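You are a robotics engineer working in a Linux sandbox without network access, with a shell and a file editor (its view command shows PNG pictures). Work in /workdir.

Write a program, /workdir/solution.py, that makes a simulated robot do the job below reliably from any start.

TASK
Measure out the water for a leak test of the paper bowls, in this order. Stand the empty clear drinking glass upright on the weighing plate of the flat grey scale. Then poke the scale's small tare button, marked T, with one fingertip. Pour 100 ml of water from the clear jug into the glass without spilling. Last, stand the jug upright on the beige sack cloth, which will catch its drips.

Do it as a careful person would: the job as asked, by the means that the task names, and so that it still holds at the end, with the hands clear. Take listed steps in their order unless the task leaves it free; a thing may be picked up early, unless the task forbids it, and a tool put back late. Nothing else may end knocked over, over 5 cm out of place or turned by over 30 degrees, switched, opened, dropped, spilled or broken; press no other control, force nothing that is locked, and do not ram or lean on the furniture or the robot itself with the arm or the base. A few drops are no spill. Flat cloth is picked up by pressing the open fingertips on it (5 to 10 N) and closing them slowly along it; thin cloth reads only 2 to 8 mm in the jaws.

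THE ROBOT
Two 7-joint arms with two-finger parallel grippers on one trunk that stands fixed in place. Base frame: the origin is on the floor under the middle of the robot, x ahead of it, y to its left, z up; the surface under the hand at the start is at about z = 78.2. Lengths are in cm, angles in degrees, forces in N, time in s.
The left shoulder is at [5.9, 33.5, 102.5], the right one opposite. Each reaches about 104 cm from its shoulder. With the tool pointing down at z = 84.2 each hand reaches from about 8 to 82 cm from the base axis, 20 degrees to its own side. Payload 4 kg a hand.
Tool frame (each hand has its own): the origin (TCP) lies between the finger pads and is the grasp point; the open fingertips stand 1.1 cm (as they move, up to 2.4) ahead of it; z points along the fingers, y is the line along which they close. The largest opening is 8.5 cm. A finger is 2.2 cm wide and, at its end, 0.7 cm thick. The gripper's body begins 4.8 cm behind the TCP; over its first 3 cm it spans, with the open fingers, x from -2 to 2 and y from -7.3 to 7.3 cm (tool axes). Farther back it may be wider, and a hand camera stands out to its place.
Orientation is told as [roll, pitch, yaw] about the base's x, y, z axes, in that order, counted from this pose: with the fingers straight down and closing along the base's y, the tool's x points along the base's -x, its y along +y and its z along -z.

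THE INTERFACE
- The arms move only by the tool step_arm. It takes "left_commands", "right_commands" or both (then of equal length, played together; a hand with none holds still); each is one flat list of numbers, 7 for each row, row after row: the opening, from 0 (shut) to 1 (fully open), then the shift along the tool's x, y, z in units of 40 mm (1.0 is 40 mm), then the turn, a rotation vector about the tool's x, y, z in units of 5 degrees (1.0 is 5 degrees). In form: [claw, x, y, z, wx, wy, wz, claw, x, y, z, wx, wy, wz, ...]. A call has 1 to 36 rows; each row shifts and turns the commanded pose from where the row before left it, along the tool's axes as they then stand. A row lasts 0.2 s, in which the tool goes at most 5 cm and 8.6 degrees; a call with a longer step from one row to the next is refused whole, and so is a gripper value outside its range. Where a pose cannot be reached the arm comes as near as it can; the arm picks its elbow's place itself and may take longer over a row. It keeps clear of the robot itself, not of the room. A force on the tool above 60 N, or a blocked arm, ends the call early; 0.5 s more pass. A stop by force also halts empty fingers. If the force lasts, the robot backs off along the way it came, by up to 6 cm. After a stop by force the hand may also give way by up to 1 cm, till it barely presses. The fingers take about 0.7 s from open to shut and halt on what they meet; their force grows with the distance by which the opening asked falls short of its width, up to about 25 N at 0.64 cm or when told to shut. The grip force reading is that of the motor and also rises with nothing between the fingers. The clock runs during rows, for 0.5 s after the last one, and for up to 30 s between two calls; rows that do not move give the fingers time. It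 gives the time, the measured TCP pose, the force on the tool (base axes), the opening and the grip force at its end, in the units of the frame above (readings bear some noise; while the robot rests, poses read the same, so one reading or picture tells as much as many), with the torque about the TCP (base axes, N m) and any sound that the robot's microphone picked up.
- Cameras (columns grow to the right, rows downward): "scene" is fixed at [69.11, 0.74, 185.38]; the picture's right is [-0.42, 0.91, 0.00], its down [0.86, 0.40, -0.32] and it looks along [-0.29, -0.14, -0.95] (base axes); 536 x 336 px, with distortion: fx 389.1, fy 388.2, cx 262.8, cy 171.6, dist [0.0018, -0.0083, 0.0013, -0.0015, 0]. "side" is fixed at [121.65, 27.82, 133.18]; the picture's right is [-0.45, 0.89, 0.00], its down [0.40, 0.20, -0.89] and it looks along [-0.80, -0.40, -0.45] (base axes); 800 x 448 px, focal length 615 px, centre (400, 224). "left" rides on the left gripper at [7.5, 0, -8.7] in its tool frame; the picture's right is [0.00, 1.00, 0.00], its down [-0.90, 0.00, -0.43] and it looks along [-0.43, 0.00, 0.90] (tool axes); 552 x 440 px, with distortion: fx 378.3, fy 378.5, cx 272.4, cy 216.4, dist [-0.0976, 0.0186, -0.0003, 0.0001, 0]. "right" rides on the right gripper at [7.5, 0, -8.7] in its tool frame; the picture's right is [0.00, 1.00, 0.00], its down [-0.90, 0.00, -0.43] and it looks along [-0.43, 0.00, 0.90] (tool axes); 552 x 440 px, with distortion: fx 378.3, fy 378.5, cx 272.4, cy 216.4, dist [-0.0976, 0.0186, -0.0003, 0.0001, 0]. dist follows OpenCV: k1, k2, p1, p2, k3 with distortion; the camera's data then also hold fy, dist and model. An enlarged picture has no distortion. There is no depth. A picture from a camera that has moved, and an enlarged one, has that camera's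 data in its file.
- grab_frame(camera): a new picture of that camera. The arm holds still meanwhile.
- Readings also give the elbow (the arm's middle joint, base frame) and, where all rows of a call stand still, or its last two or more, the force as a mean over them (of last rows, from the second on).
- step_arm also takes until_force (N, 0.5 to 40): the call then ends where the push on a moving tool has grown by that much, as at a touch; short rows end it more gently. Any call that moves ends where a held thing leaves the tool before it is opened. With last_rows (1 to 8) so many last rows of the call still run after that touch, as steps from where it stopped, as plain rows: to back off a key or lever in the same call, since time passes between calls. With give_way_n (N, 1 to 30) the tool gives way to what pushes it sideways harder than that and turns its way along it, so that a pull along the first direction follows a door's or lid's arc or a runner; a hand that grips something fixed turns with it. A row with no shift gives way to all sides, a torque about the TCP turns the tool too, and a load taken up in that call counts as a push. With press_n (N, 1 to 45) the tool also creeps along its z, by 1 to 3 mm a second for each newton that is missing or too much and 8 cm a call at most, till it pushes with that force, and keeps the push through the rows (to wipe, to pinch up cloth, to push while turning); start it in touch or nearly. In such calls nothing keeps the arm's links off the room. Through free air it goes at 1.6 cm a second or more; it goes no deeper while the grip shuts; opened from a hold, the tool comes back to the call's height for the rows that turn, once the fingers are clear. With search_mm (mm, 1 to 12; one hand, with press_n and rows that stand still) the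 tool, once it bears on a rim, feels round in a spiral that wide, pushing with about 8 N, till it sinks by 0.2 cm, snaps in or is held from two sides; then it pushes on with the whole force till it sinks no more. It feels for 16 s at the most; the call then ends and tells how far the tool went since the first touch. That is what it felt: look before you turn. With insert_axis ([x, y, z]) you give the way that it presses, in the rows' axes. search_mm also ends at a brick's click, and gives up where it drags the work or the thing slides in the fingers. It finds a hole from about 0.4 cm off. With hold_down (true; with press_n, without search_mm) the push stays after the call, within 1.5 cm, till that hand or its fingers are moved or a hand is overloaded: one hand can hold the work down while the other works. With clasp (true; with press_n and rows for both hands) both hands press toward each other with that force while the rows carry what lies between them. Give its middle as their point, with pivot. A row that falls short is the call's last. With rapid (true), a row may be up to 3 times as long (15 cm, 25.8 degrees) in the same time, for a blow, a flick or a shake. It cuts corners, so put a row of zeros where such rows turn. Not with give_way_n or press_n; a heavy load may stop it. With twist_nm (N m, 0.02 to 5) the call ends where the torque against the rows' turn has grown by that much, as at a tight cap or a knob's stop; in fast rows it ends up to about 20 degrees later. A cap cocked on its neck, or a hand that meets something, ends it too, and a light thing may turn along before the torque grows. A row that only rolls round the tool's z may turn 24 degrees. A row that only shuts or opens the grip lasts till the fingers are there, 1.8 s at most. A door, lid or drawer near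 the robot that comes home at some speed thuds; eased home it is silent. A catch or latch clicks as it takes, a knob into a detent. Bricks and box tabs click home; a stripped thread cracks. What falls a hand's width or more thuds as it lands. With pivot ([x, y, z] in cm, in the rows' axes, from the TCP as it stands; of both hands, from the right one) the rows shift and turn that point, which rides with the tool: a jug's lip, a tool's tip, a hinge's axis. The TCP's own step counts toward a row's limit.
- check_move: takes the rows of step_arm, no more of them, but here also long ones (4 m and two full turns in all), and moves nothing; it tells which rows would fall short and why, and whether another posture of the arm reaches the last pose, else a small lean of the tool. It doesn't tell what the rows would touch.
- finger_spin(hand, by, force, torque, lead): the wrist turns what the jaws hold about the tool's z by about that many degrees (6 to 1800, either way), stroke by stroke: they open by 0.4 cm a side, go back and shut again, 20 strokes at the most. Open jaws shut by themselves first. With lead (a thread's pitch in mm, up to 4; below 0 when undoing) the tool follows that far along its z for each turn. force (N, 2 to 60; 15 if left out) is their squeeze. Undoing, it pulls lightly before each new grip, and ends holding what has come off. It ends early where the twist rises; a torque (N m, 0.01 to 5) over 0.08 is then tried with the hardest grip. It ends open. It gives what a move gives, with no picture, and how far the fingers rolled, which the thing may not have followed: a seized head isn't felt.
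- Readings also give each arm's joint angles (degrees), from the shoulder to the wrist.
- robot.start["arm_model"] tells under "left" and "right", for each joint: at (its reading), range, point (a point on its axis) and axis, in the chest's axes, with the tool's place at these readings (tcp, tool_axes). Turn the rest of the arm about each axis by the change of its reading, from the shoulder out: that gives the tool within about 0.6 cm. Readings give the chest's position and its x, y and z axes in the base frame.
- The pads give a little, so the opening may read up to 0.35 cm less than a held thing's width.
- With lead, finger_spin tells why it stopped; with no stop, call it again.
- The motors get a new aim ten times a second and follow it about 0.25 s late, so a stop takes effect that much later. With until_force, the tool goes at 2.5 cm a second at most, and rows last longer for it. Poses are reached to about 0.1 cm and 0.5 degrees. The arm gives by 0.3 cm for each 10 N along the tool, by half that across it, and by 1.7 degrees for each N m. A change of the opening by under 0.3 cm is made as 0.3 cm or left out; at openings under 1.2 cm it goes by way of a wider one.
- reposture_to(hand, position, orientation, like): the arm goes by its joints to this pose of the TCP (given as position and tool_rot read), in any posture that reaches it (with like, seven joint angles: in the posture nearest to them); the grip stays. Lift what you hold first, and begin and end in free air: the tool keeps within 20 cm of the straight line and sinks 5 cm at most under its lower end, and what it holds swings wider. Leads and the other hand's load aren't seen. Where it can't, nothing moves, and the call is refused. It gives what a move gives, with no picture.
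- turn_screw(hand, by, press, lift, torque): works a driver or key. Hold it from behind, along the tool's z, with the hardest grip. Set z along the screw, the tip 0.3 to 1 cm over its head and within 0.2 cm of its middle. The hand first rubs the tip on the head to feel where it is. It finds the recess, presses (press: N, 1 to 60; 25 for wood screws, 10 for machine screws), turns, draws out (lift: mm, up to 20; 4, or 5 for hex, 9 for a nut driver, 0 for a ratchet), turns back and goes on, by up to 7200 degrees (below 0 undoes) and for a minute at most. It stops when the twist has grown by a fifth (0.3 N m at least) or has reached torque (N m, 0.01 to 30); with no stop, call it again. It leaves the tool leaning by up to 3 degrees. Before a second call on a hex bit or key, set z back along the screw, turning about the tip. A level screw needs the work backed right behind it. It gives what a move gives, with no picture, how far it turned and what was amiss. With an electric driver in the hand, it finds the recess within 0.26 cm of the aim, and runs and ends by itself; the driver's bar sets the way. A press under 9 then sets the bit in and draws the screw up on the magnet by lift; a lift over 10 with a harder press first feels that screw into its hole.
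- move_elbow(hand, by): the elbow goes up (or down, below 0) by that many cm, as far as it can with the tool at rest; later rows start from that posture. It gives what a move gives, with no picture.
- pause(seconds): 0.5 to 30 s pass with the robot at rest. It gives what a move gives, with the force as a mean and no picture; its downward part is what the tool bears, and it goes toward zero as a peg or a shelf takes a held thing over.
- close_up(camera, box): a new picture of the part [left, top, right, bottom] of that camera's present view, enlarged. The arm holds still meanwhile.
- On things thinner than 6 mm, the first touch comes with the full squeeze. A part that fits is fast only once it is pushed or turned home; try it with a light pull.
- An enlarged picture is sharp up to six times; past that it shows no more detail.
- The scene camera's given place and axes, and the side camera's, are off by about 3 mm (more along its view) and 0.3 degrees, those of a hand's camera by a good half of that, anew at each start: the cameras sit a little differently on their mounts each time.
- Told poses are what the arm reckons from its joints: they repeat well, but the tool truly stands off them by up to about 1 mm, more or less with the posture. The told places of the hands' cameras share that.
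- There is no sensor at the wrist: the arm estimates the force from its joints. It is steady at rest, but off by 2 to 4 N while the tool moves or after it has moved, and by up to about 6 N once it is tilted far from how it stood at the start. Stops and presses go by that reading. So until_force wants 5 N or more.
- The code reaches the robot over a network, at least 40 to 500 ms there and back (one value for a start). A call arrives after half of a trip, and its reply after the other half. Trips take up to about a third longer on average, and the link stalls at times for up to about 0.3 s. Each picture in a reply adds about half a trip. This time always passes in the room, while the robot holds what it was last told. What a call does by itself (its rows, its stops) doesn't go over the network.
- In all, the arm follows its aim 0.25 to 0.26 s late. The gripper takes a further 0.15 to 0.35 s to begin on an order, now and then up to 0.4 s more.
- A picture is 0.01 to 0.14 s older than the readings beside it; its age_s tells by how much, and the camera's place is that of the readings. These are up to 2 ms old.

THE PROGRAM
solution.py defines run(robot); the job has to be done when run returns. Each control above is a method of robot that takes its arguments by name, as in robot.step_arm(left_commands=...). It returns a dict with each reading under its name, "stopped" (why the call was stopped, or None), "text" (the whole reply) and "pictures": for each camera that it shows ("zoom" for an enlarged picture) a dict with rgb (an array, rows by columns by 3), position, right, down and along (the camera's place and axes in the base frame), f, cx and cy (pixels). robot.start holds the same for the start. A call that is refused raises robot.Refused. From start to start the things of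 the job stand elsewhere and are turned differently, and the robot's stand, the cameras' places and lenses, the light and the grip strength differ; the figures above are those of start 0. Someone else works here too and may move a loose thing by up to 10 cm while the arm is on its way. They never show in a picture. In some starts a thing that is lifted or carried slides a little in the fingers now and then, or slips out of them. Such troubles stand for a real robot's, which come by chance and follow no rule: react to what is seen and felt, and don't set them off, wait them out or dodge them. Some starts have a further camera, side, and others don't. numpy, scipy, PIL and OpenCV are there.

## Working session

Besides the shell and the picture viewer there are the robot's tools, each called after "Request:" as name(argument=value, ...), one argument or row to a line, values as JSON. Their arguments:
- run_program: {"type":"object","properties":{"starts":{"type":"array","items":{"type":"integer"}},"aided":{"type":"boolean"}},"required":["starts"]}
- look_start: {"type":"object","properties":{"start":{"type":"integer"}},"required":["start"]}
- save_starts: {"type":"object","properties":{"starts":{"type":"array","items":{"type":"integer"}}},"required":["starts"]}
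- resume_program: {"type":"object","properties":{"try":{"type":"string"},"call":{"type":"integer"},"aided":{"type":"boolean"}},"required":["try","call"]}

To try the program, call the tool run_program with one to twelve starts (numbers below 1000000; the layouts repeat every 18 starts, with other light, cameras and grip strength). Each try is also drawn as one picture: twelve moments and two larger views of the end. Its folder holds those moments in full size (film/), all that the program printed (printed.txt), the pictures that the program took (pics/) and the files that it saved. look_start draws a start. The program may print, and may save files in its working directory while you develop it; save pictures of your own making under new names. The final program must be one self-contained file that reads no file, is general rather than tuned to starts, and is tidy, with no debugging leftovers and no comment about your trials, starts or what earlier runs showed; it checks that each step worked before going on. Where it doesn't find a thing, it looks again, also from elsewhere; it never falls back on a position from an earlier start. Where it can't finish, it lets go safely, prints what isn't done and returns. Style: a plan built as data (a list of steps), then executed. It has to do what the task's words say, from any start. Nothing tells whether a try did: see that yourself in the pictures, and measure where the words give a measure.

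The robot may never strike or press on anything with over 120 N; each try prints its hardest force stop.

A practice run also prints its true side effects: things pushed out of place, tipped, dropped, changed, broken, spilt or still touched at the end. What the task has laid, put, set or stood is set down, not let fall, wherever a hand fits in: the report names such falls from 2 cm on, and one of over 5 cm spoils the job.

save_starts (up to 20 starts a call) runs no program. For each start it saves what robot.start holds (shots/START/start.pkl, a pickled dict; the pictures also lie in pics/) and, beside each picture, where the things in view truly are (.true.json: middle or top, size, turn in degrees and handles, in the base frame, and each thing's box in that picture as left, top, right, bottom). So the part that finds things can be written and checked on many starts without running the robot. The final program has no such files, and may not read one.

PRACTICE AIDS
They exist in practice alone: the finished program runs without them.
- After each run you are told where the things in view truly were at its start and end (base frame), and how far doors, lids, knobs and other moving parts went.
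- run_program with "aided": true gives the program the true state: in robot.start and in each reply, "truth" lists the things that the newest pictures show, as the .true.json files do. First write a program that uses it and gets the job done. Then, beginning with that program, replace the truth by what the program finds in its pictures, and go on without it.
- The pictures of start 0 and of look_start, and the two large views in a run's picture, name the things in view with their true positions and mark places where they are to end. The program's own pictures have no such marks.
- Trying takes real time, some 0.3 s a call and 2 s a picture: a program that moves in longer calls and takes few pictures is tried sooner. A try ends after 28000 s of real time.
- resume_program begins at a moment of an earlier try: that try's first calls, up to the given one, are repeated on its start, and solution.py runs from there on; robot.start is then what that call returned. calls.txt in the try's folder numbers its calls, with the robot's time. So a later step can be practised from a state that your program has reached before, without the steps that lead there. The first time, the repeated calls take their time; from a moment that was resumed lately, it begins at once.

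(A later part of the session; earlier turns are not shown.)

View /workdir/dev/a.png

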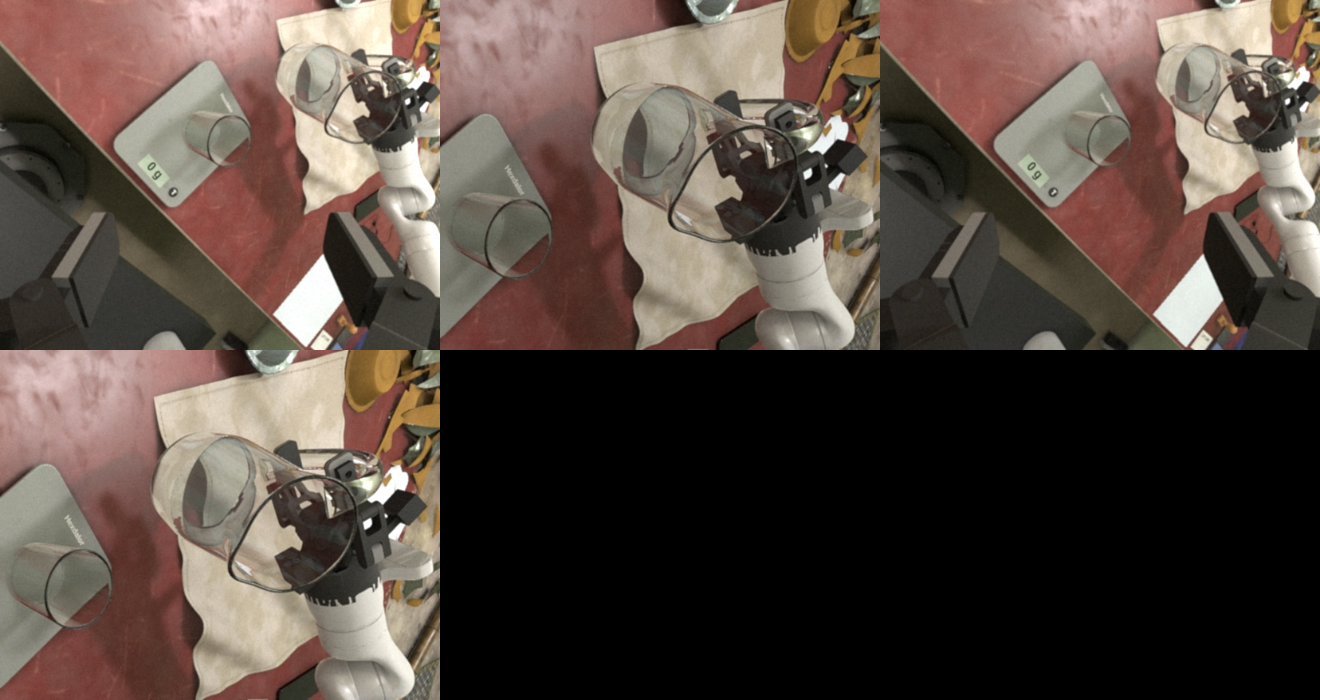

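```bash
cd /workdir && wc -l src/*.py && cat src/10_head.py src/60_job.py
```

```text
  163 src/10_head.py
  236 src/20_arm.py
   44 src/30_view.py
  248 src/40_eyes.py
   70 src/50_plans.py
  473 src/60_job.py
 1234 total
"""Measure 100 ml of water: glass on the scale, tare, pour from the jug, jug on the cloth.

Lengths are in cm, angles in degrees, forces in N. A pose is a pair (position, rotation matrix).
"""
import math
import re
from collections import deque, namedtuple
from contextlib import suppress

import cv2
import numpy as np
from scipy.optimize import least_squares
from scipy.spatial.transform import Rotation

X, Y, UP = np.eye(3)
TABLE = 78.2

# The hand, in its tool frame.
FINGERS_DOWN = np.diag([-1.0, 1.0, -1.0])
CAMERA_AT = np.array([7.5, 0.0, -8.7])
CAMERA_AXES = np.column_stack([[0, 1, 0], [-0.9025, 0, -0.4305], [-0.4305, 0, 0.9025]])
OPEN_FINGERTIP = np.array([0.0, 4.55, 1.1])

# A vessel's origin is the middle of its foot. Its rim is given as (angle from its x axis, radius),
# its handle by how far it stands out along that axis.
Vessel = namedtuple("Vessel", "height rim handle")
GLASS = Vessel(9.2, [(0, 3.82), (180, 3.82)], 0.0)
GLASS_GRIP = np.array([0.0, 0.0, 6.8])

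JUG = Vessel(21.0, [(0, 4.62), (45, 4.7), (90, 4.87), (135, 5.1), (150, 5.23), (158, 5.47), (173, 6.26), (180, 6.38)], 10.0)
JUG_LIP = np.array([-6.5, 0.0, 21.0])
JUG_KILOS = 1.6

# The scale's origin is the middle of its top; x points from the display to the weighing plate.
SCALE_TOP = TABLE + 1.8
SCALE_HALF = np.array([11.0, 8.5])
PLATE_AT = np.array([1.8, 0.0, 0.0])
BUTTON_AT = np.array([-8.6, -5.5, 0.3])
BUTTON_CONTRAST = 0.25
DISPLAY_AT = np.array([-8.6, 0.0, 0.0])
DISPLAY_HALF = np.array([1.2, 3.0])
DISPLAY_SURROUND = DISPLAY_AT + [[x, y, 0.0] for x in (-3.0, 3.0) for y in (-5.0, 5.0)]

GLYPH_SHEET = """
 +###+ | +##+  | +###+ | +###+ |   +#+ |+#####+| +###+ |#######| +###+ | +###+ | +##++#|
+#+++#+|+###+  |+#+++#+|+#+++#+|   ### |+#++++ | ##++#+|+++++##|+#+ +#+|+#++##+|+#+ +##|
##   #+|+ +#+  |++   ##|++   ##|  ++## |+#     |+#     |    +#+|+#   #+|##   #+|##   ##|
##   ##|  +#+  |     #+|    +#+|  # ## |+#+++  |## ++  |    #+ |+#+ +#+|##   ##|##   ##|
##   ##|  +#+  |    ##+|  +##+ | #+ ## |######+|######+|   +#  | +###+ |##+ +##|##   ##|
##   ##|  +#+  |   ##+ |   +##+|+#  ## |++   ##|##+ +##|   #+  |+#+++#+| ######|+#+ +##|
##   ##|  +#+  | +##   |     ##|#+++##+|     ##|##   ##|  +#   |##   ##|  ++ ##| ###+##|
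+#   #+|  +#+  | ##    |+#   ##|#######|++   ##|+#   ##|  ##   |##   ##| +   #+|     ##|
+##+## |  +#+  |##+++++|+#+++#+|    ## |+#++##+|+##++#+| +#+   |+#+ +#+|+#++## |+#+ +#+|
 +###+ |#######|#######| +###+ |    ## | +###+ | +###+ | +#+   | +###+ | +##+  | +###+ |
"""
GLYPHS = {sign: np.array([[" +#".index(dot) / 2 for dot in line.split("|")[k]] for line in GLYPH_SHEET.strip("\n").split("\n")])
          for k, sign in enumerate("0123456789g")}

TARGET_GRAMS = 100
ENOUGH_GRAMS = 97
MOST_GRAMS = 106
STREAM_GRAMS = 2.7      # what the falling stream adds to the scale's reading
STOPPING_TIME = 0.9     # how long water still arrives after the last reading


class Trouble(Exception):
    """A step did not work; it may be tried again."""


class Undone(Trouble):
    """What an earlier step did no longer holds."""


class Refusal(Trouble):
    """The robot refused a call and did not move."""


# ---------------------------------------------------------------- geometry

def unit(v):
    v = np.asarray(v, float)
    return v / np.linalg.norm(v)


def turn(axis, degrees):
    return cv2.Rodrigues(unit(axis) * math.radians(degrees))[0]


def turn_vector(rotation):
    return Rotation.from_matrix(rotation).as_rotvec()


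def angle_between(a, b):
    return math.degrees(np.linalg.norm(turn_vector(a.T @ b)))


def heading(degrees):
    return np.array([math.cos(math.radians(degrees)), math.sin(math.radians(degrees)), 0.0])


def bearing(v):
    return math.degrees(math.atan2(v[1], v[0]))


def wrap(degrees):
    return (degrees + 180.0) % 360.0 - 180.0


def at_height(point, z):
    return np.array([point[0], point[1], z], float)


def level_distance(a, b):
    return math.hypot(a[0] - b[0], a[1] - b[1])


def compose(outer, inner):
    return outer[0] + outer[1] @ inner[0], outer[1] @ inner[1]


def invert(pose):
    return -pose[1].T @ pose[0], pose[1].T


def place(pose, points):
    return np.asarray(points, float) @ pose[1].T + pose[0]


def shifted(pose, by):
    return pose[0] + by, pose[1]


def between(start, end, step, angle):
    """Poses from just after start to end, at most step cm and angle degrees apart."""
    spin = turn_vector(start[1].T @ end[1])
    count = max(1, math.ceil(np.linalg.norm(end[0] - start[0]) / step),
                math.ceil(math.degrees(np.linalg.norm(spin)) / angle))
    return [(start[0] + (end[0] - start[0]) * k / count, start[1] @ cv2.Rodrigues(spin * k / count)[0])
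            for k in range(1, count + 1)]


def subdivide(start, poses, step, angle):
    fine = []
    for pose in poses:
        fine += between(start, pose, step, angle)
        start = pose
    return fine


def tool_axes(z, x):
    z = unit(z)
    x = unit(x - z * (x @ z))
    return np.column_stack([x, np.cross(z, x), z])


def view_pose(eye, target, down):
    """The tool pose that has the hand's camera at eye, looking at target."""
    along = unit(target - eye)
    down = unit(down - along * (down @ along))
    axes = Rotation.from_matrix(np.column_stack([np.cross(down, along), down, along]) @ CAMERA_AXES.T).as_matrix()
    return eye - axes @ CAMERA_AT, axes



# ---------------------------------------------------------------- the job

FREE_HEIGHT = 113.0
SCALE_VIEWS = [(39, 5, 126), (44, -2, 134), (34, 14, 134), (50, 12, 134)]
GLASS_VIEWS = [(35, 29, 132), (32, 42, 134), (46, 20, 134), (50, 40, 134), (32, 10, 134)]
JUG_VIEWS = [(38, -28, 139), (47, -20, 144), (34, -38, 144), (48, -40, 144), (30, -18, 144), (60, -16, 140)]
CLOTH_VIEWS = [(64, 0, 140), (58, -8, 146), (70, 10, 134)]
VANTAGE_SHIFTS = np.array([(0, 0, 0), (-4, -5, 1), (4, 1, -1)])
CLOTH_AREA = np.array([78.0, -20.0, TABLE])


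class Job:
    """The steps of the job and what is known about the things so far."""

    def __init__(self, robot):
        self.link = Link(robot)
        self.left, self.right = Arm(self.link, "left"), Arm(self.link, "right")
        self.scale = self.glass = self.jug = None
        self.hold = None
        self.pour_yaw = self.tilt = None
        self.grams = 0
        self.vantages = deque(VANTAGE_SHIFTS)

    @property
    def plate(self):
        return place(self.scale, PLATE_AT)

    @property
    def mouth(self):
        return self.glass + UP * GLASS.height

    @property
    def held_jug(self):
        return compose(self.right.pose, invert(self.hold))

    @property
    def passing_pose(self):
        """The carried jug's pose over a free place beside the scale's far corner."""
        return upright(self.plate + [13.0, -21.0, 0.0], CARRYING_HEIGHT, FORK_YAW)

    # ------------------------------------------------------------ looking

    def aim(self, arm, eye, target):
        """Bring a hand's camera to eye, looking at target."""
        eye, target = np.asarray(eye, float), np.asarray(target, float)
        arm.rise(FREE_HEIGHT)
        arm.begin([[view_pose(eye, target, turn(target - eye, roll) @ -X)] for roll in (0, 45, -45, 90, -90, 180)])

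    def search(self, arm, eyes, find, name, target=None):
        """Look from one place after the other, straight down or at target, until find sees the thing."""
        for eye in eyes:
            centre = at_height(eye, TABLE) if target is None else target
            try:
                self.aim(arm, eye, centre)
            except Trouble:
                continue
            found = find(self.link.picture(arm.hand), centre)
            if found is not None:
                return found
        raise Trouble(f"the {name} is not to be seen")

    def look_for_scale(self):
        eyes = SCALE_VIEWS if self.scale is None else [self.plate + [-5, 0, 40]] + SCALE_VIEWS
        self.scale = self.search(self.left, eyes, lambda view, near: find_scale(view, near, 24), "scale")

    def look_for_glass(self):
        eyes = GLASS_VIEWS if self.glass is None else [at_height(self.glass + [-7, 0, 0], 120)] + GLASS_VIEWS
        self.glass = self.search(self.left, eyes, lambda view, near: find_glass(view, near, 28, self.scale), "glass")

    def look_for_jug(self):
        eyes = JUG_VIEWS if self.jug is None else [at_height(self.jug[0] + [-6, 0, 0], 135)] + JUG_VIEWS
        self.jug = self.search(self.right, eyes, self.find_jug_closely, "jug")

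    def find_jug_closely(self, view, near):
        rough = find_jug(view, near, 22)
        zoom = rough and self.link.close_up(view, around_rim(JUG, rough))
        return zoom and find_jug(zoom, rough[0], 2)

    def watch_scale(self):
        """Set the left camera where it sees the display, the glass and the jug's lip, and look."""
        self.aim(self.left, self.plate + [-10, 28, 44] + self.vantages[0], self.plate + [-4, -2, 10])
        return self.link.picture("left")

    def watch_jug(self, foot):
        foot = at_height(foot, TABLE)
        self.aim(self.left, foot + [-10, 24, 50] + self.vantages[0], foot + [-3, 0, 17])

    def see_glass(self, view, within):
        """The glass's place as this view shows it, if that is near where it was."""
        glass = find_glass(view, self.glass, 4, self.scale)
        if glass is None or level_distance(glass, self.glass) > within:
            raise Trouble("the glass is not where it was")
        return glass

    def see_jug(self, guess):
        """The jug's pose as the left camera sees it, if that is near the guess."""
        for _ in range(2):
            zoom = self.link.close_up(self.link.picture("left"), around_rim(JUG, guess))
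            jug = zoom and follow_jug(zoom, guess)
            if jug:
                return jug
        self.vantages.rotate()
        raise Trouble("the jug is not where it should be")

    def weigh(self, view):
        for _ in range(3):
            zoom = self.link.close_up(view, place(self.scale, DISPLAY_SURROUND))
            grams = zoom and read_display(zoom, self.scale)
            if grams is not None:
                return grams
        self.vantages.rotate()
        raise Trouble("the display cannot be read")

    # ------------------------------------------------------------ the glass

    def glass_on_plate(self):
        return self.glass[2] == SCALE_TOP and level_distance(self.glass, self.plate) < 3.0

    def make_room(self):
        self.aim(self.right, JUG_VIEWS[0], at_height(JUG_VIEWS[0], TABLE))

    def stand_glass(self):
        self.look_for_scale()
        self.look_for_glass()
        if not self.glass_on_plate():
            self.take_glass()
            self.put_glass_on_plate()
            self.look_for_scale()
            self.look_for_glass()
        if not self.glass_on_plate():
            raise Trouble("the glass is not on the plate")

    def take_glass(self):
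        arm = self.left
        stations = [self.glass + UP * 30, self.glass + GLASS_GRIP, self.plate + GLASS_GRIP]
        choices = [turn(UP, yaw) @ FINGERS_DOWN for yaw in (180, 150, 210, 120, 90)]
        axes = choices[arm.begin([[(station, axes) for station in stations] for axes in choices])]
        arm.grip(1.0)
        arm.go([(self.glass + UP * 17, axes)])
        self.glass = self.see_glass(self.link.picture("left"), 2.0)
        grip = self.glass + GLASS_GRIP
        beside = grip + axes[:, 0] * 3.0
        arm.go([(beside + UP * 5.5, axes)], within=0.15)
        self.see_glass(self.link.picture("left"), 0.7)
        arm.go([(beside, axes), (grip, axes)], until_force=8)
        if not 7.4 < arm.grip(0.0) < 8.3:
            raise Trouble("the glass is not in the fingers")

    def put_glass_on_plate(self):
        """Carry the glass to the scale and over its edge, watching that it hangs high enough in the fingers."""
        arm = self.left
        axes = arm.pose[1]
        first_drop = np.clip(rim_drop(self.link.picture("left"), arm.pose), -0.5, 1.0)
        edge = beside_scale(self.scale, self.glass, 5.3)
        arm.go([(foot + GLASS_GRIP + UP * 1.5, axes) for foot in (self.glass, edge)], step=0.7)
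        slid = 0.0
        for foot in (edge, edge + 3.5 * heading(bearing(self.plate - edge))):
            allowed = -math.inf
            while slid > allowed + 0.5:
                arm.go([(at_height(foot, SCALE_TOP + 1.3 + slid) + GLASS_GRIP, axes)], step=0.7)
                allowed, slid = slid, max(slid, rim_drop(self.link.picture("left"), arm.pose) - first_drop)
                if not slid < 2.0:
                    arm.go([(at_height(edge, arm.pose[0][2]), axes)], step=0.7)
                    raise Trouble("the glass has slid in the fingers")
        self.glass = self.plate
        arm.go([(self.plate + GLASS_GRIP + UP * (1.3 + slid), axes)], step=0.7)
        arm.follow([(self.plate + GLASS_GRIP - UP * 0.6, axes)], step=0.2, until_force=6)
        arm.grip(1.0)
        arm.go([shifted(arm.pose, UP * 9)], step=1.5)

    def leave_glass(self):
        """Set the glass down if it is held, and draw the fingers straight up."""
        arm = self.left
        if arm.opening < 0.5 and arm.width > 7.4:
            arm.follow([shifted(arm.pose, -UP * 4)], step=0.2, until_force=6)
            arm.grip(1.0)
        if arm.pose[0][2] < TABLE + 15:
            self.glass = at_height(arm.pose[0], TABLE)
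            arm.follow([shifted(arm.pose, UP * 8)], step=1.0)
        arm.grip(1.0)

    def tare(self):
        if self.grams > 0:
            return
        arm = self.left
        tip = OPEN_FINGERTIP * [1, -1, 1]

        def over_button(height, axes):
            return place(self.scale, BUTTON_AT) + UP * height - axes @ tip, axes

        choices = [self.scale[1] @ turn(UP, yaw) @ turn(X, 12) @ FINGERS_DOWN for yaw in (15, 30, 0)]
        axes = choices[arm.begin([[over_button(30, axes), over_button(0, axes)] for axes in choices])]
        arm.go([over_button(10, axes)])
        contrast, scale = fit_to_button(self.link.picture("left"), self.scale)
        if contrast < BUTTON_CONTRAST:
            raise Trouble("the tare button is not where it was")
        self.scale = scale
        arm.go([over_button(0.8, axes)], within=0.15)
        arm.follow([over_button(-0.8, axes)], step=0.15, until_force=8)
        arm.go([over_button(12, axes)])
        if abs(self.weigh(self.watch_scale())) > 1:
            raise Trouble("the scale does not show zero")

    # ------------------------------------------------------------ the jug

    def tool_way(self, jug_poses):
        return [compose(pose, self.hold) for pose in jug_poses]

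    def handle_in_reach(self):
        way = fork_way(self.jug) + [compose(shifted(self.jug, UP * 4), FORK_HOLD)]
        chain = self.right.chain
        return abs(wrap(yaw_of(self.jug) - FORK_YAW)) < 45 and any(
            joints[5] > 0 and chain.trace(joints, way[1:], JUG_KILOS) > 14 for joints in chain.postures(way[0]))

    def turn_jug(self):
        """See to it that the handle points where the right hand can get through it."""
        self.watch_scale()
        self.look_for_jug()
        if self.handle_in_reach():
            return
        arm = self.right
        places = [np.array([np.clip(self.plate[0], 40, 46), self.plate[1] - 26, TABLE])]
        if self.jug[0][0] > self.plate[0] + 10:
            places.insert(0, self.passing_pose[0])
        by = wrap(FORK_YAW - yaw_of(self.jug))
        choices = [(hold, angle) for angle in (by, by - math.copysign(360, by)) for hold in WALL_HOLDS]
        hold, by = choices[arm.begin([turning_way(self.jug, hold, places, angle) for hold, angle in choices], JUG_KILOS)]
        arm.grip(0.5)
        way = turning_way(self.jug, hold, places, by)
        for height in (16, 6.5):
            arm.go([shifted(way[1], UP * height)], within=0.2)
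            seen = follow_jug(self.link.picture("right"), self.jug)
            if seen is None or level_distance(seen[0], self.jug[0]) > 1.0:
                raise Trouble("the jug is not where it was")
        arm.go(way[1:2], until_force=7)
        if not 0.3 < arm.grip(0.0) < 1.3:
            raise Trouble("the jug's wall is not in the fingers")
        unloaded = arm.lift
        arm.go(way[2:3], step=0.3, within=0.6)
        if arm.lift < unloaded + 8:
            raise Trouble("the jug has slid in the fingers")
        self.jug = upright(places[-1], TABLE, FORK_YAW)
        arm.go(way[3:-1], step=0.5, angle=5, within=0.6, until_force=9)
        self.leave_wall()
        self.look_for_jug()
        if not self.handle_in_reach():
            raise Trouble("the handle is still out of reach")

    def leave_wall(self):
        """Set the jug down if it is pinched, and draw the fingers straight up."""
        arm = self.right
        position, axes = arm.pose
        if position[2] < TABLE + JUG.height + 4:
            if arm.opening < 0.1 and arm.width > 0.3:
                arm.follow([(at_height(position, TABLE + WALL_HOLDS[0][0][2] - 0.4), axes)], step=0.3, until_force=22)
                arm.grip(0.4)
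            arm.follow([shifted(arm.pose, UP * 8)], step=1.0)
        arm.rise(FREE_HEIGHT)
        arm.grip(1.0)

    def take_jug(self):
        arm = self.right
        arm.begin([fork_way(self.jug)], JUG_KILOS)
        arm.grip(0.15)
        self.watch_jug(self.jug[0])
        arm.go(fork_way(self.jug)[1:2], step=2.5, within=0.2)
        if level_distance(place(self.see_jug(self.jug), JUG_LIP), place(self.jug, JUG_LIP)) > 1.5:
            raise Trouble("the jug is not where it was")
        arm.go(fork_way(self.jug)[2:], until_force=10)
        for _ in range(3):
            if arm.grip(1.0) > 6.6:
                break
            arm.follow([shifted(arm.pose, -0.35 * arm.pose[1][:, 2])])
        if not 6.6 < arm.width < 7.8:
            raise Trouble("the fingers do not bear on the handle")
        self.hold = FORK_HOLD
        jug = self.held_jug
        arm.go(self.tool_way([upright(jug[0], CARRYING_HEIGHT, yaw_of(jug))]), step=0.6, within=0.6)
        self.measure_hold()

    def measure_hold(self):
        """See how the jug sits on the fingers."""
        hold = compose(invert(self.see_jug(compose(self.right.pose, invert(FORK_HOLD)))), self.right.pose)
        if np.linalg.norm(hold[0] - FORK_HOLD[0]) > 2.5 or angle_between(hold[1], FORK_AXES) > 20 or self.right.width > 7.9:
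            raise Trouble("the jug has slid in the fingers")
        self.hold = hold

    def carry_jug(self, poses):
        self.right.go(self.tool_way(poses), step=1.5, angle=3, within=0.6)

    def put_jug_down(self):
        """Stand the jug on what lies under it and draw the fingers out of the handle."""
        arm = self.right
        if self.hold is not None:
            self.hold = FORK_HOLD
            jug = self.held_jug
            self.jug = upright(jug[0], TABLE, yaw_of(jug))
            arm.follow(self.tool_way([shifted(self.jug, -UP * 0.4)]), step=0.3, angle=1, until_force=25)
            self.hold = None
        if abs(arm.pose[1][2, 2]) < 0.3 and arm.pose[0][2] < TABLE + JUG.height:
            arm.grip(0.15)
            raised = at_height(arm.pose[0], TABLE + FORK_WAY[2][0][2] - 0.6), arm.pose[1]
            arm.follow([raised, shifted(raised, -arm.pose[1][:, 2] * 8.5)], step=1.2)
        arm.rise(FREE_HEIGHT)
        arm.grip(1.0)

    def give_up_jug(self):
        if self.tilt is not None:
            self.right.follow(self.tool_way(pouring_way(self.mouth, self.pour_yaw, self.tilt, 0)), step=1.5, angle=4)
            self.tilt = None
        self.put_jug_down()

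    # ------------------------------------------------------------ pouring

    def check_glass(self):
        """Look at the scale and the glass from the side, and give that picture."""
        view = self.watch_scale()
        zoom = self.link.close_up(view, around_rim(GLASS, (self.glass, np.eye(3))))
        glass = zoom and find_glass(zoom, self.glass, 2, self.scale)
        if glass is None or level_distance(glass, self.glass) > 1.2:
            self.vantages.rotate()
            raise Undone("the glass is not where it was")
        return view

    def choose_pour_yaw(self):
        """The direction of the handle that leaves the arm the most room to tip the jug."""
        arm = self.right
        ways = {yaw: self.tool_way([self.passing_pose] + pouring_way(self.mouth, yaw, 0, STEEPEST_TILT))
                for yaw in range(-50, 6, 5)}
        rooms = {yaw: arm.chain.trace(arm.joints, way, JUG_KILOS) for yaw, way in ways.items()}
        for yaw in sorted(rooms, key=rooms.get, reverse=True)[:5]:
            if arm.can_follow(ways[yaw]):
                return yaw
        raise Trouble("the arm cannot tip the jug over the glass")

    def tip_jug(self, tilt):
        way = self.tool_way(pouring_way(self.mouth, self.pour_yaw, self.tilt, tilt))
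        self.tilt = max(self.tilt, tilt)
        self.right.go(way, step=1.5, angle=3, within=0.6)
        self.tilt = tilt

    def pour(self):
        self.grams = self.weigh(self.check_glass())
        if self.grams >= ENOUGH_GRAMS:
            return
        self.pour_yaw = self.choose_pour_yaw()
        self.carry_jug([self.passing_pose, pouring_pose(self.mouth, self.pour_yaw, 0)])
        self.tilt = 0
        for tilt in (25, 42):
            self.tip_jug(tilt)
            self.measure_hold()
        view = self.check_glass()
        for _ in range(4):
            self.fill(view)
            self.link.call("pause", seconds=1.5)
            self.grams = self.weigh(view)
            log('   POURED', self.grams)
            if self.grams >= ENOUGH_GRAMS:
                break
            self.tip_jug(self.tilt + CUT_OFF_TILT - 1.5)
        else:
            raise Trouble("the water does not arrive in the glass")
        self.tip_jug(0)
        self.tilt = None

    def fill(self, view):
        """Tip the jug on until water runs, keep the flow the smaller the less is missing, and cut it off in time."""
        arm = self.right
        aim, before = arm.pose, self.grams
        history, stepped, enough = [], -math.inf, False
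        while not enough:
            if self.tilt > STEEPEST_TILT:
                raise Trouble("the jug gives no more water")
            self.grams = self.weigh(view)
            now = self.link.readings["clock"]
            history.append((now, self.grams))
            then, grams_then = next(entry for entry in history if entry[0] > now - 3.0 or entry in history[-2:])
            flow = (self.grams - grams_then) / max(now - then, 0.5)
            missing = TARGET_GRAMS - self.grams - (flow * STOPPING_TIME - STREAM_GRAMS if flow > 0 else 0)
            log('   FILL t %.2f tilt %.2f g %d flow %.1f' % (now, self.tilt, self.grams, flow), 'w', arm.width)
            enough = missing <= (0.5 if flow > 0 else 1)
            if enough:
                self.tilt -= CUT_OFF_TILT
            elif now - stepped > 1.8:
                if self.grams < before + 2:
                    step = np.clip(missing / 60, 0.15, 1.5)
                else:
                    step = 0.12 * (np.clip(missing / 9, 1.2, 5.0) - flow)
                if step > 0.04:
                    self.tilt, stepped = self.tilt + step, now
            start, aim = aim, compose(pouring_pose(self.mouth, self.pour_yaw, self.tilt), self.hold)
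            stopped = arm.follow([aim], step=1.5, angle=2.1 if enough else 0.8, start=start)
            if stopped:
                raise Trouble(stopped)
            if arm.width > 7.9:
                raise Trouble("the jug has slid in the fingers")

    # ------------------------------------------------------------ the cloth

    def choose_spot(self, spots):
        """The jug's pose over the first of these spots where the arm can stand it and get out of the handle."""
        arm = self.right
        for spot in spots:
            rooms = {}
            for yaw in (-45, -60, -75, -30):
                jug = upright(spot, TABLE, yaw)
                way = self.tool_way([upright(spot, CARRYING_HEIGHT, yaw), jug])
                way += [shifted(fork_way(jug)[1], UP * height) for height in (0, 20)]
                rooms[yaw] = min(18, arm.chain.trace(arm.joints, way, JUG_KILOS))
            yaw = max(rooms, key=rooms.get)
            if rooms[yaw] > 10:
                return upright(spot, CARRYING_HEIGHT, yaw)
        raise Trouble("no place on the cloth is in reach")

    def stand_jug(self):
        self.carry_jug([self.passing_pose])
        spots = self.search(self.left, CLOTH_VIEWS, find_cloth, "cloth", CLOTH_AREA)
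        over = self.choose_spot(spots)
        self.watch_jug(over[0])
        self.carry_jug([over])
        if not covered_by_cloth(self.link.picture("left"), over[0]):
            raise Trouble("the cloth is not under the jug")
        self.put_jug_down()
        jug = self.see_jug(self.jug)
        if not covered_by_cloth(self.link.picture("left"), jug[0]):
            raise Trouble("the jug is not on the cloth")

    def clear_hands(self):
        """Draw both hands well away, and see that the glass and its water are still on the scale."""
        self.right.rise(FREE_HEIGHT + 6)
        self.grams = self.weigh(self.check_glass())


# After a trouble the step's recover lets go safely, and the plan goes on from back steps earlier.
Step = namedtuple("Step", "goal action recover back")

PLAN = [
    Step("make room for the left hand", Job.make_room, None, 0),
    Step("stand the glass on the weighing plate", Job.stand_glass, Job.leave_glass, 0),
    Step("poke the tare button", Job.tare, None, 1),
    Step("turn the jug's handle to the hand", Job.turn_jug, Job.leave_wall, 0),
    Step("take the jug by its handle", Job.take_jug, Job.give_up_jug, 1),
    Step("pour 100 ml into the glass", Job.pour, Job.give_up_jug, 2),
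    Step("stand the jug on the cloth", Job.stand_jug, Job.give_up_jug, 3),
    Step("clear the hands", Job.clear_hands, None, 0),
]
MOST_TROUBLES = 8


def run(robot):
    job = Job(robot)
    index = troubles = 0
    while index < len(PLAN):
        step = PLAN[index]
        try:
            step.action(job)
            index += 1
        except Trouble as trouble:
            print(f"Trouble ({step.goal}): {trouble}")
            log('   TROUBLE', trouble)
            if step.recover:
                with suppress(Trouble):
                    step.recover(job)
            troubles += 1
            if troubles > MOST_TROUBLES:
                print("Not done: " + "; ".join(rest.goal for rest in PLAN[index:]))
                return
            index = 0 if isinstance(trouble, Undone) else index - step.back
    if ENOUGH_GRAMS - 1 <= job.grams <= MOST_GRAMS:
        print(f"Done: the scale shows {job.grams} g.")
    else:
        print(f"Not done: the glass holds {job.grams} ml of water instead of {TARGET_GRAMS}.")
```

```bash
cd /workdir && cat src/20_arm.py src/50_plans.py
```

```text
# ---------------------------------------------------------------- the arms

class Chain:
    """One arm's kinematics, used to choose postures that keep clear of the joints' limits."""

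    ROOM_WEIGHT = np.array([0.5, 1.0, 0.5, 1.5, 0.5, 1.5, 0.5])

    def __init__(self, start, hand):
        model = start["arm_model"][hand]
        chest = np.array(start["chest axes"], float).T
        origin = np.array(start["chest position"], float)
        self.rest = np.radians(model["at"])
        self.low, self.high = np.radians(model["range"]).T
        self.points = np.array(model["point"]) @ chest.T + origin
        self.axes = np.array([unit(chest @ axis) for axis in model["axis"]])
        self.tool = (chest @ model["tcp"] + origin,
                     Rotation.from_matrix(chest @ np.array(model["tool_axes"]).T).as_matrix())
        self.cross = np.array([np.cross(np.eye(3), axis) for axis in self.axes])
        self.cross_squared = self.cross @ self.cross
        self.shoulder = self.points[1]

    def forward(self, joints):
        """The tool's pose, and a point on each joint's axis with that axis."""
        change = (joints - self.rest)[:, None, None]
        turns = np.eye(3) + np.sin(change) * self.cross + (1 - np.cos(change)) * self.cross_squared
        shift, spin = np.zeros(3), np.eye(3)
        points, axes = np.empty((7, 3)), np.empty((7, 3))
        for k in range(7):
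            points[k], axes[k] = spin @ self.points[k] + shift, spin @ self.axes[k]
            spin = spin @ turns[k]
            shift = points[k] - spin @ self.points[k]
        return compose((shift, spin), self.tool), points, axes

    def solve(self, pose, joints, settling=0):
        """Joints near the given ones that reach the pose, or None. Settling rounds raise the elbow."""
        for k in range(settling + 15):
            (position, spin), points, axes = self.forward(joints)
            miss = np.r_[(pose[0] - position) / 30, cv2.Rodrigues(pose[1] @ spin.T)[0].ravel()]
            size = np.linalg.norm(miss)
            if size < 4e-3 and k > max(0, settling):
                return joints
            jacobian = np.vstack([np.cross(axes, position - points).T / 30, axes.T])
            inverse = jacobian.T @ np.linalg.inv(jacobian @ jacobian.T + 1e-3 * np.eye(6))
            wish = np.zeros(7)
            if k <= settling:
                wish = 0.2 * (np.clip(0.5 - (joints - self.low), 0, 1) - np.clip(0.5 - (self.high - joints), 0, 1))
            if k < settling:
                wish[:3] += np.cross(axes[:3], points[3] - points[:3])[:, 2] / 140
            step = inverse @ (miss * min(1.0, 0.5 / max(size, 1e-9)) - jacobian @ wish) + wish
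            joints = np.clip(joints + step, self.low, self.high)
        return None

    def room(self, joints, kilos=0.0):
        """How far a posture is from the joints' limits, a low elbow and an overloaded shoulder, in weighted degrees."""
        free = np.degrees(np.minimum(joints - self.low, self.high - joints)) * self.ROOM_WEIGHT
        (tcp, _), points, axes = self.forward(joints)
        elbow, wrist = points[3], points[5]
        weights = 2.5 * (elbow - self.shoulder) + 2.8 * (wrist - self.shoulder) + (0.9 + kilos) * (tcp - self.shoulder)
        moment = abs(weights @ np.cross(UP, axes[1]))
        return min(free.min(), math.degrees(joints[3]) - 15, 2 * (elbow[2] - self.shoulder[2] - 5), (450 - moment) / 2)

    def postures(self, pose):
        """The distinct elbow-up postures that reach the pose."""
        wrist = pose[0] - 31 * pose[1][:, 2] - self.shoulder
        if not 22 < np.linalg.norm(wrist) < 74:
            return []
        swing = math.atan2(wrist[1], wrist[0]) * self.axes[0][2]
        found = []
        for roll in (-2.0, 0.0, 2.0):
            seeds = [np.array([swing, 0.3, 0.0, 1.7, roll, bend, twist])
                     for bend in (-1.1, 1.1) for twist in (-2.6, -1.3, 0.0, 1.3, 2.6)]
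            seeds.sort(key=lambda seed: angle_between(self.forward(seed)[0][1], pose[1]))
            for seed in seeds[:2]:
                joints = self.solve(pose, seed, settling=25)
                if joints is not None and all(np.abs(joints - other)[4:].max() > 1 for other in found):
                    found.append(joints)
        return found

    def trace(self, joints, poses, kilos=0.0):
        """The least room met on the way through the poses; very low if one is out of reach."""
        least = self.room(joints, kilos)
        for pose in subdivide(self.forward(joints)[0], poses, 4.0, 10.0):
            joints = self.solve(pose, joints)
            if joints is None:
                return -100.0
            least = min(least, self.room(joints, kilos))
        return least


class Arm:
    """Moves of one hand, each checked against the readings."""

    def __init__(self, link, hand):
        self.link, self.hand = link, hand
        self.chain = Chain(link.robot.start, hand)
        self.opening = 1.0

    def reading(self, name):
        return self.link.readings[f"{self.hand}_{name}"]

    @property
    def pose(self):
        spin = Rotation.from_euler("xyz", self.reading("tool_rot"), degrees=True).as_matrix()
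        return np.array(self.reading("position"), float), spin @ FINGERS_DOWN

    @property
    def joints(self):
        return np.radians(self.reading("joint angles"))

    @property
    def width(self):
        return self.reading("width")

    @property
    def lift(self):
        """The weight that the hand bears, give or take the reading's offset."""
        return -self.reading("ft_force")[2]

    def rows(self, poses, start):
        rows = []
        for pose in poses:
            shift, spin = compose(invert(start), pose)
            rows.append([self.opening, *(shift / 4), *(np.degrees(turn_vector(spin)) / 5)])
            start = pose
        return rows

    def send(self, call, rows, **options):
        return self.link.call(call, **{f"{self.hand}_commands": [float(v) for row in rows for v in row]}, **options)

    def follow(self, poses, step=3.5, angle=7.0, start=None, **options):
        """Go through the poses at step cm and angle degrees a row. Tells why it stopped early, if it did."""
        start = start or self.pose
        rows = self.rows(subdivide(start, poses, step, angle), start)
        for first in range(0, len(rows), 36):
            stopped = self.send("step_arm", rows[first:first + 36], **options)["stopped"]
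            if stopped:
                return stopped
        return None

    def miss(self, pose):
        """How far the tool is from a pose; four degrees count as one cm."""
        return max(np.linalg.norm(self.pose[0] - pose[0]), angle_between(self.pose[1], pose[1]) / 4)

    def go(self, poses, step=3.5, angle=7.0, within=0.4, **options):
        """Like follow, but the last pose has to be reached."""
        stopped = self.follow(poses, step, angle, **options)
        for _ in range(2):
            if not stopped and within < self.miss(poses[-1]) < 3.0:
                stopped = self.follow(poses[-1:], step, angle, **{"until_force": 12, **options})
        if stopped or self.miss(poses[-1]) > max(2 * within, 0.5):
            raise Trouble(f"the {self.hand} hand did not get there: {stopped or 'out of reach'}")

    def can_follow(self, poses):
        """Whether the robot itself finds all of these poses in reach from where it is."""
        try:
            reply = self.send("check_move", self.rows(poses, self.pose))
        except Refusal:
            return False
        return "every row is in reach" in reply["text"]

    def rise(self, height):
        if self.pose[0][2] < height - 0.5:
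            self.follow([(at_height(self.pose[0], height), self.pose[1])])

    def swing(self, pose, joints):
        """Go through free air to a pose, in the given posture. Tells whether it got there."""
        if np.abs(joints - self.joints)[3:].max() < 0.6 and self.chain.trace(self.joints, [pose]) > 10:
            self.follow([pose])
        else:
            angles = Rotation.from_matrix(pose[1] @ FINGERS_DOWN).as_euler("xyz", degrees=True)
            try:
                self.link.call("reposture_to", hand=self.hand, position=pose[0].tolist(),
                               orientation=angles.tolist(), like=np.degrees(joints).tolist())
            except Refusal:
                if self.can_follow([pose]):
                    self.follow([pose])
        return self.miss(pose) < 1.5

    def ranked(self, ways, kilos):
        """The ways (lists of poses) that the arm can take, best first, each as (index, starting posture).

        Ample room counts for little more than enough, and earlier ways and nearer postures are preferred.
        """
        found = []
        for index, way in enumerate(ways):
            for joints in self.chain.postures(way[0]):
                room = self.chain.trace(joints, way[1:], kilos)
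                if room > 2:
                    travel = np.abs(joints - self.joints).max() + (5 if joints[5] < 0 else 0)
                    found.append((min(room, 20) + 0.05 * room - 0.5 * index - travel, index, joints))
        return [item[1:] for item in sorted(found, key=lambda item: -item[0])]

    def begin(self, ways, kilos=0.0):
        """Swing to the start of the best of these ways and tell its index."""
        for index, joints in self.ranked(ways, kilos)[:6]:
            way = ways[index]
            if self.swing(way[0], joints) and (len(way) == 1 or self.can_follow(way[1:])):
                return index
        raise Trouble(f"the {self.hand} arm finds no way")

    def grip(self, opening):
        self.opening = opening
        self.send("step_arm", [[opening, 0, 0, 0, 0, 0, 0]] * 2)
        return self.width


class Link:
    """The robot's controls, with the newest readings kept."""

    def __init__(self, robot):
        self.robot = robot
        self.readings = robot.start

    def call(self, name, **arguments):
        try:
            reply = getattr(self.robot, name)(**arguments)
        except self.robot.Refused as refusal:
            raise Refusal(f"{name} was refused: {refusal}") from None
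        if "left_position" in reply:
            self.readings = reply
        return reply

    def picture(self, camera):
        return View(self.call("grab_frame", camera=camera)["pictures"][camera], camera)

    def close_up(self, view, points):
        """An enlarged picture of the part of a view that shows the points; None if they lie outside it."""
        pixels = view.project(points)
        low = np.maximum(pixels.min(axis=0), 0).astype(int)
        high = np.minimum(pixels.max(axis=0) + 1, view.size).astype(int)
        if (high - low).min() < 12:
            return None
        reply = self.call("close_up", camera=view.camera, box=[*low.tolist(), *high.tolist()])
        return View(reply["pictures"]["zoom"], view.camera)


# ---------------------------------------------------------------- ways for the glass and the jug

# The jug is too heavy to pinch by its handle. It is held like on a fork: both fingers go sideways
# through the handle's loop and spread, one under its arch and one into its lower corner.
# These are tool poses in the jug's frame.
FORK_AXES = turn(UP, 8) @ tool_axes(Y, X)
FORK_HOLD = (np.array([6.6, 1.1, 12.6]), FORK_AXES)
FORK_WAY = [(np.array([8.7, -11.0, 35.0]), FORK_AXES @ turn(X, -45)),
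            (np.array([8.1, -7.0, 14.5]), FORK_AXES),
            (np.array([7.1, 0.0, 14.5]), FORK_AXES),
            (np.array([6.6, 1.3, 13.1]), FORK_AXES)]
FORK_YAW = -25.0

# To turn the handle to that side first, the jug is pinched by its wall, from above.
WALL_HOLDS = [(np.array([0.0, 4.6 * side, 17.3]), tool_axes(-UP, flip * X)) for side in (1, -1) for flip in (1, -1)]

TURNING_HEIGHT = TABLE + 1.8
CARRYING_HEIGHT = TABLE + 4.2
STEEPEST_TILT = 88.0
CUT_OFF_TILT = 6.0


def scale_distance(scale, point):
    return np.linalg.norm(np.maximum(np.abs(place(invert(scale), point)[:2]) - SCALE_HALF, 0))


def beside_scale(scale, point, gap):
    """Where the straight way from a point to the weighing plate comes within gap of the scale."""
    way = np.linspace(point, at_height(place(scale, PLATE_AT), point[2]), 100)
    return next(now for now in way if scale_distance(scale, now) < gap)


def yaw_of(pose):
    return bearing(pose[1][:, 0])


def jug_axes(yaw, tilt=0.0):
    """The jug's axes with its handle toward yaw, tipped over its spout by tilt."""
    return turn(UP, yaw) @ turn(Y, -tilt)


def upright(point, height, yaw):
    return at_height(point, height), jug_axes(yaw)


def fork_way(jug):
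    return [compose(jug, pose) for pose in FORK_WAY]


def turning_way(jug, hold, places, by):
    """Tool poses: over the jug, onto its wall, by way of the places, round by so many degrees, and down."""
    yaw = yaw_of(jug)
    stations = [shifted(jug, UP * 20), jug]
    stations += [upright(point, TURNING_HEIGHT, yaw) for point in (jug[0], *places)]
    stations += [upright(places[-1], TURNING_HEIGHT, yaw + by * share) for share in np.linspace(0, 1, 2 + int(abs(by) / 20))[1:]]
    stations += [upright(places[-1], TABLE - 0.4, yaw + by)]
    return [compose(station, hold) for station in stations]


def pouring_pose(mouth, yaw, tilt):
    """The jug's pose at a tilt: the more it tips, the nearer its lip comes to the glass's mouth."""
    back = np.interp(tilt, [0, 25, 40, 50, 70, 85], [12.0, 7.0, 2.4, 1.4, 1.2, 1.4])
    over = np.interp(tilt, [0, 25, 40, 50, 70, 85], [14.0, 11.5, 7.8, 5.4, 2.8, 2.4])
    axes = jug_axes(yaw, tilt)
    return mouth + heading(yaw) * back + UP * over - axes @ JUG_LIP, axes


def pouring_way(mouth, yaw, first, last):
    return [pouring_pose(mouth, yaw, tilt) for tilt in np.linspace(first, last, 2 + int(abs(last - first) / 5))]
```

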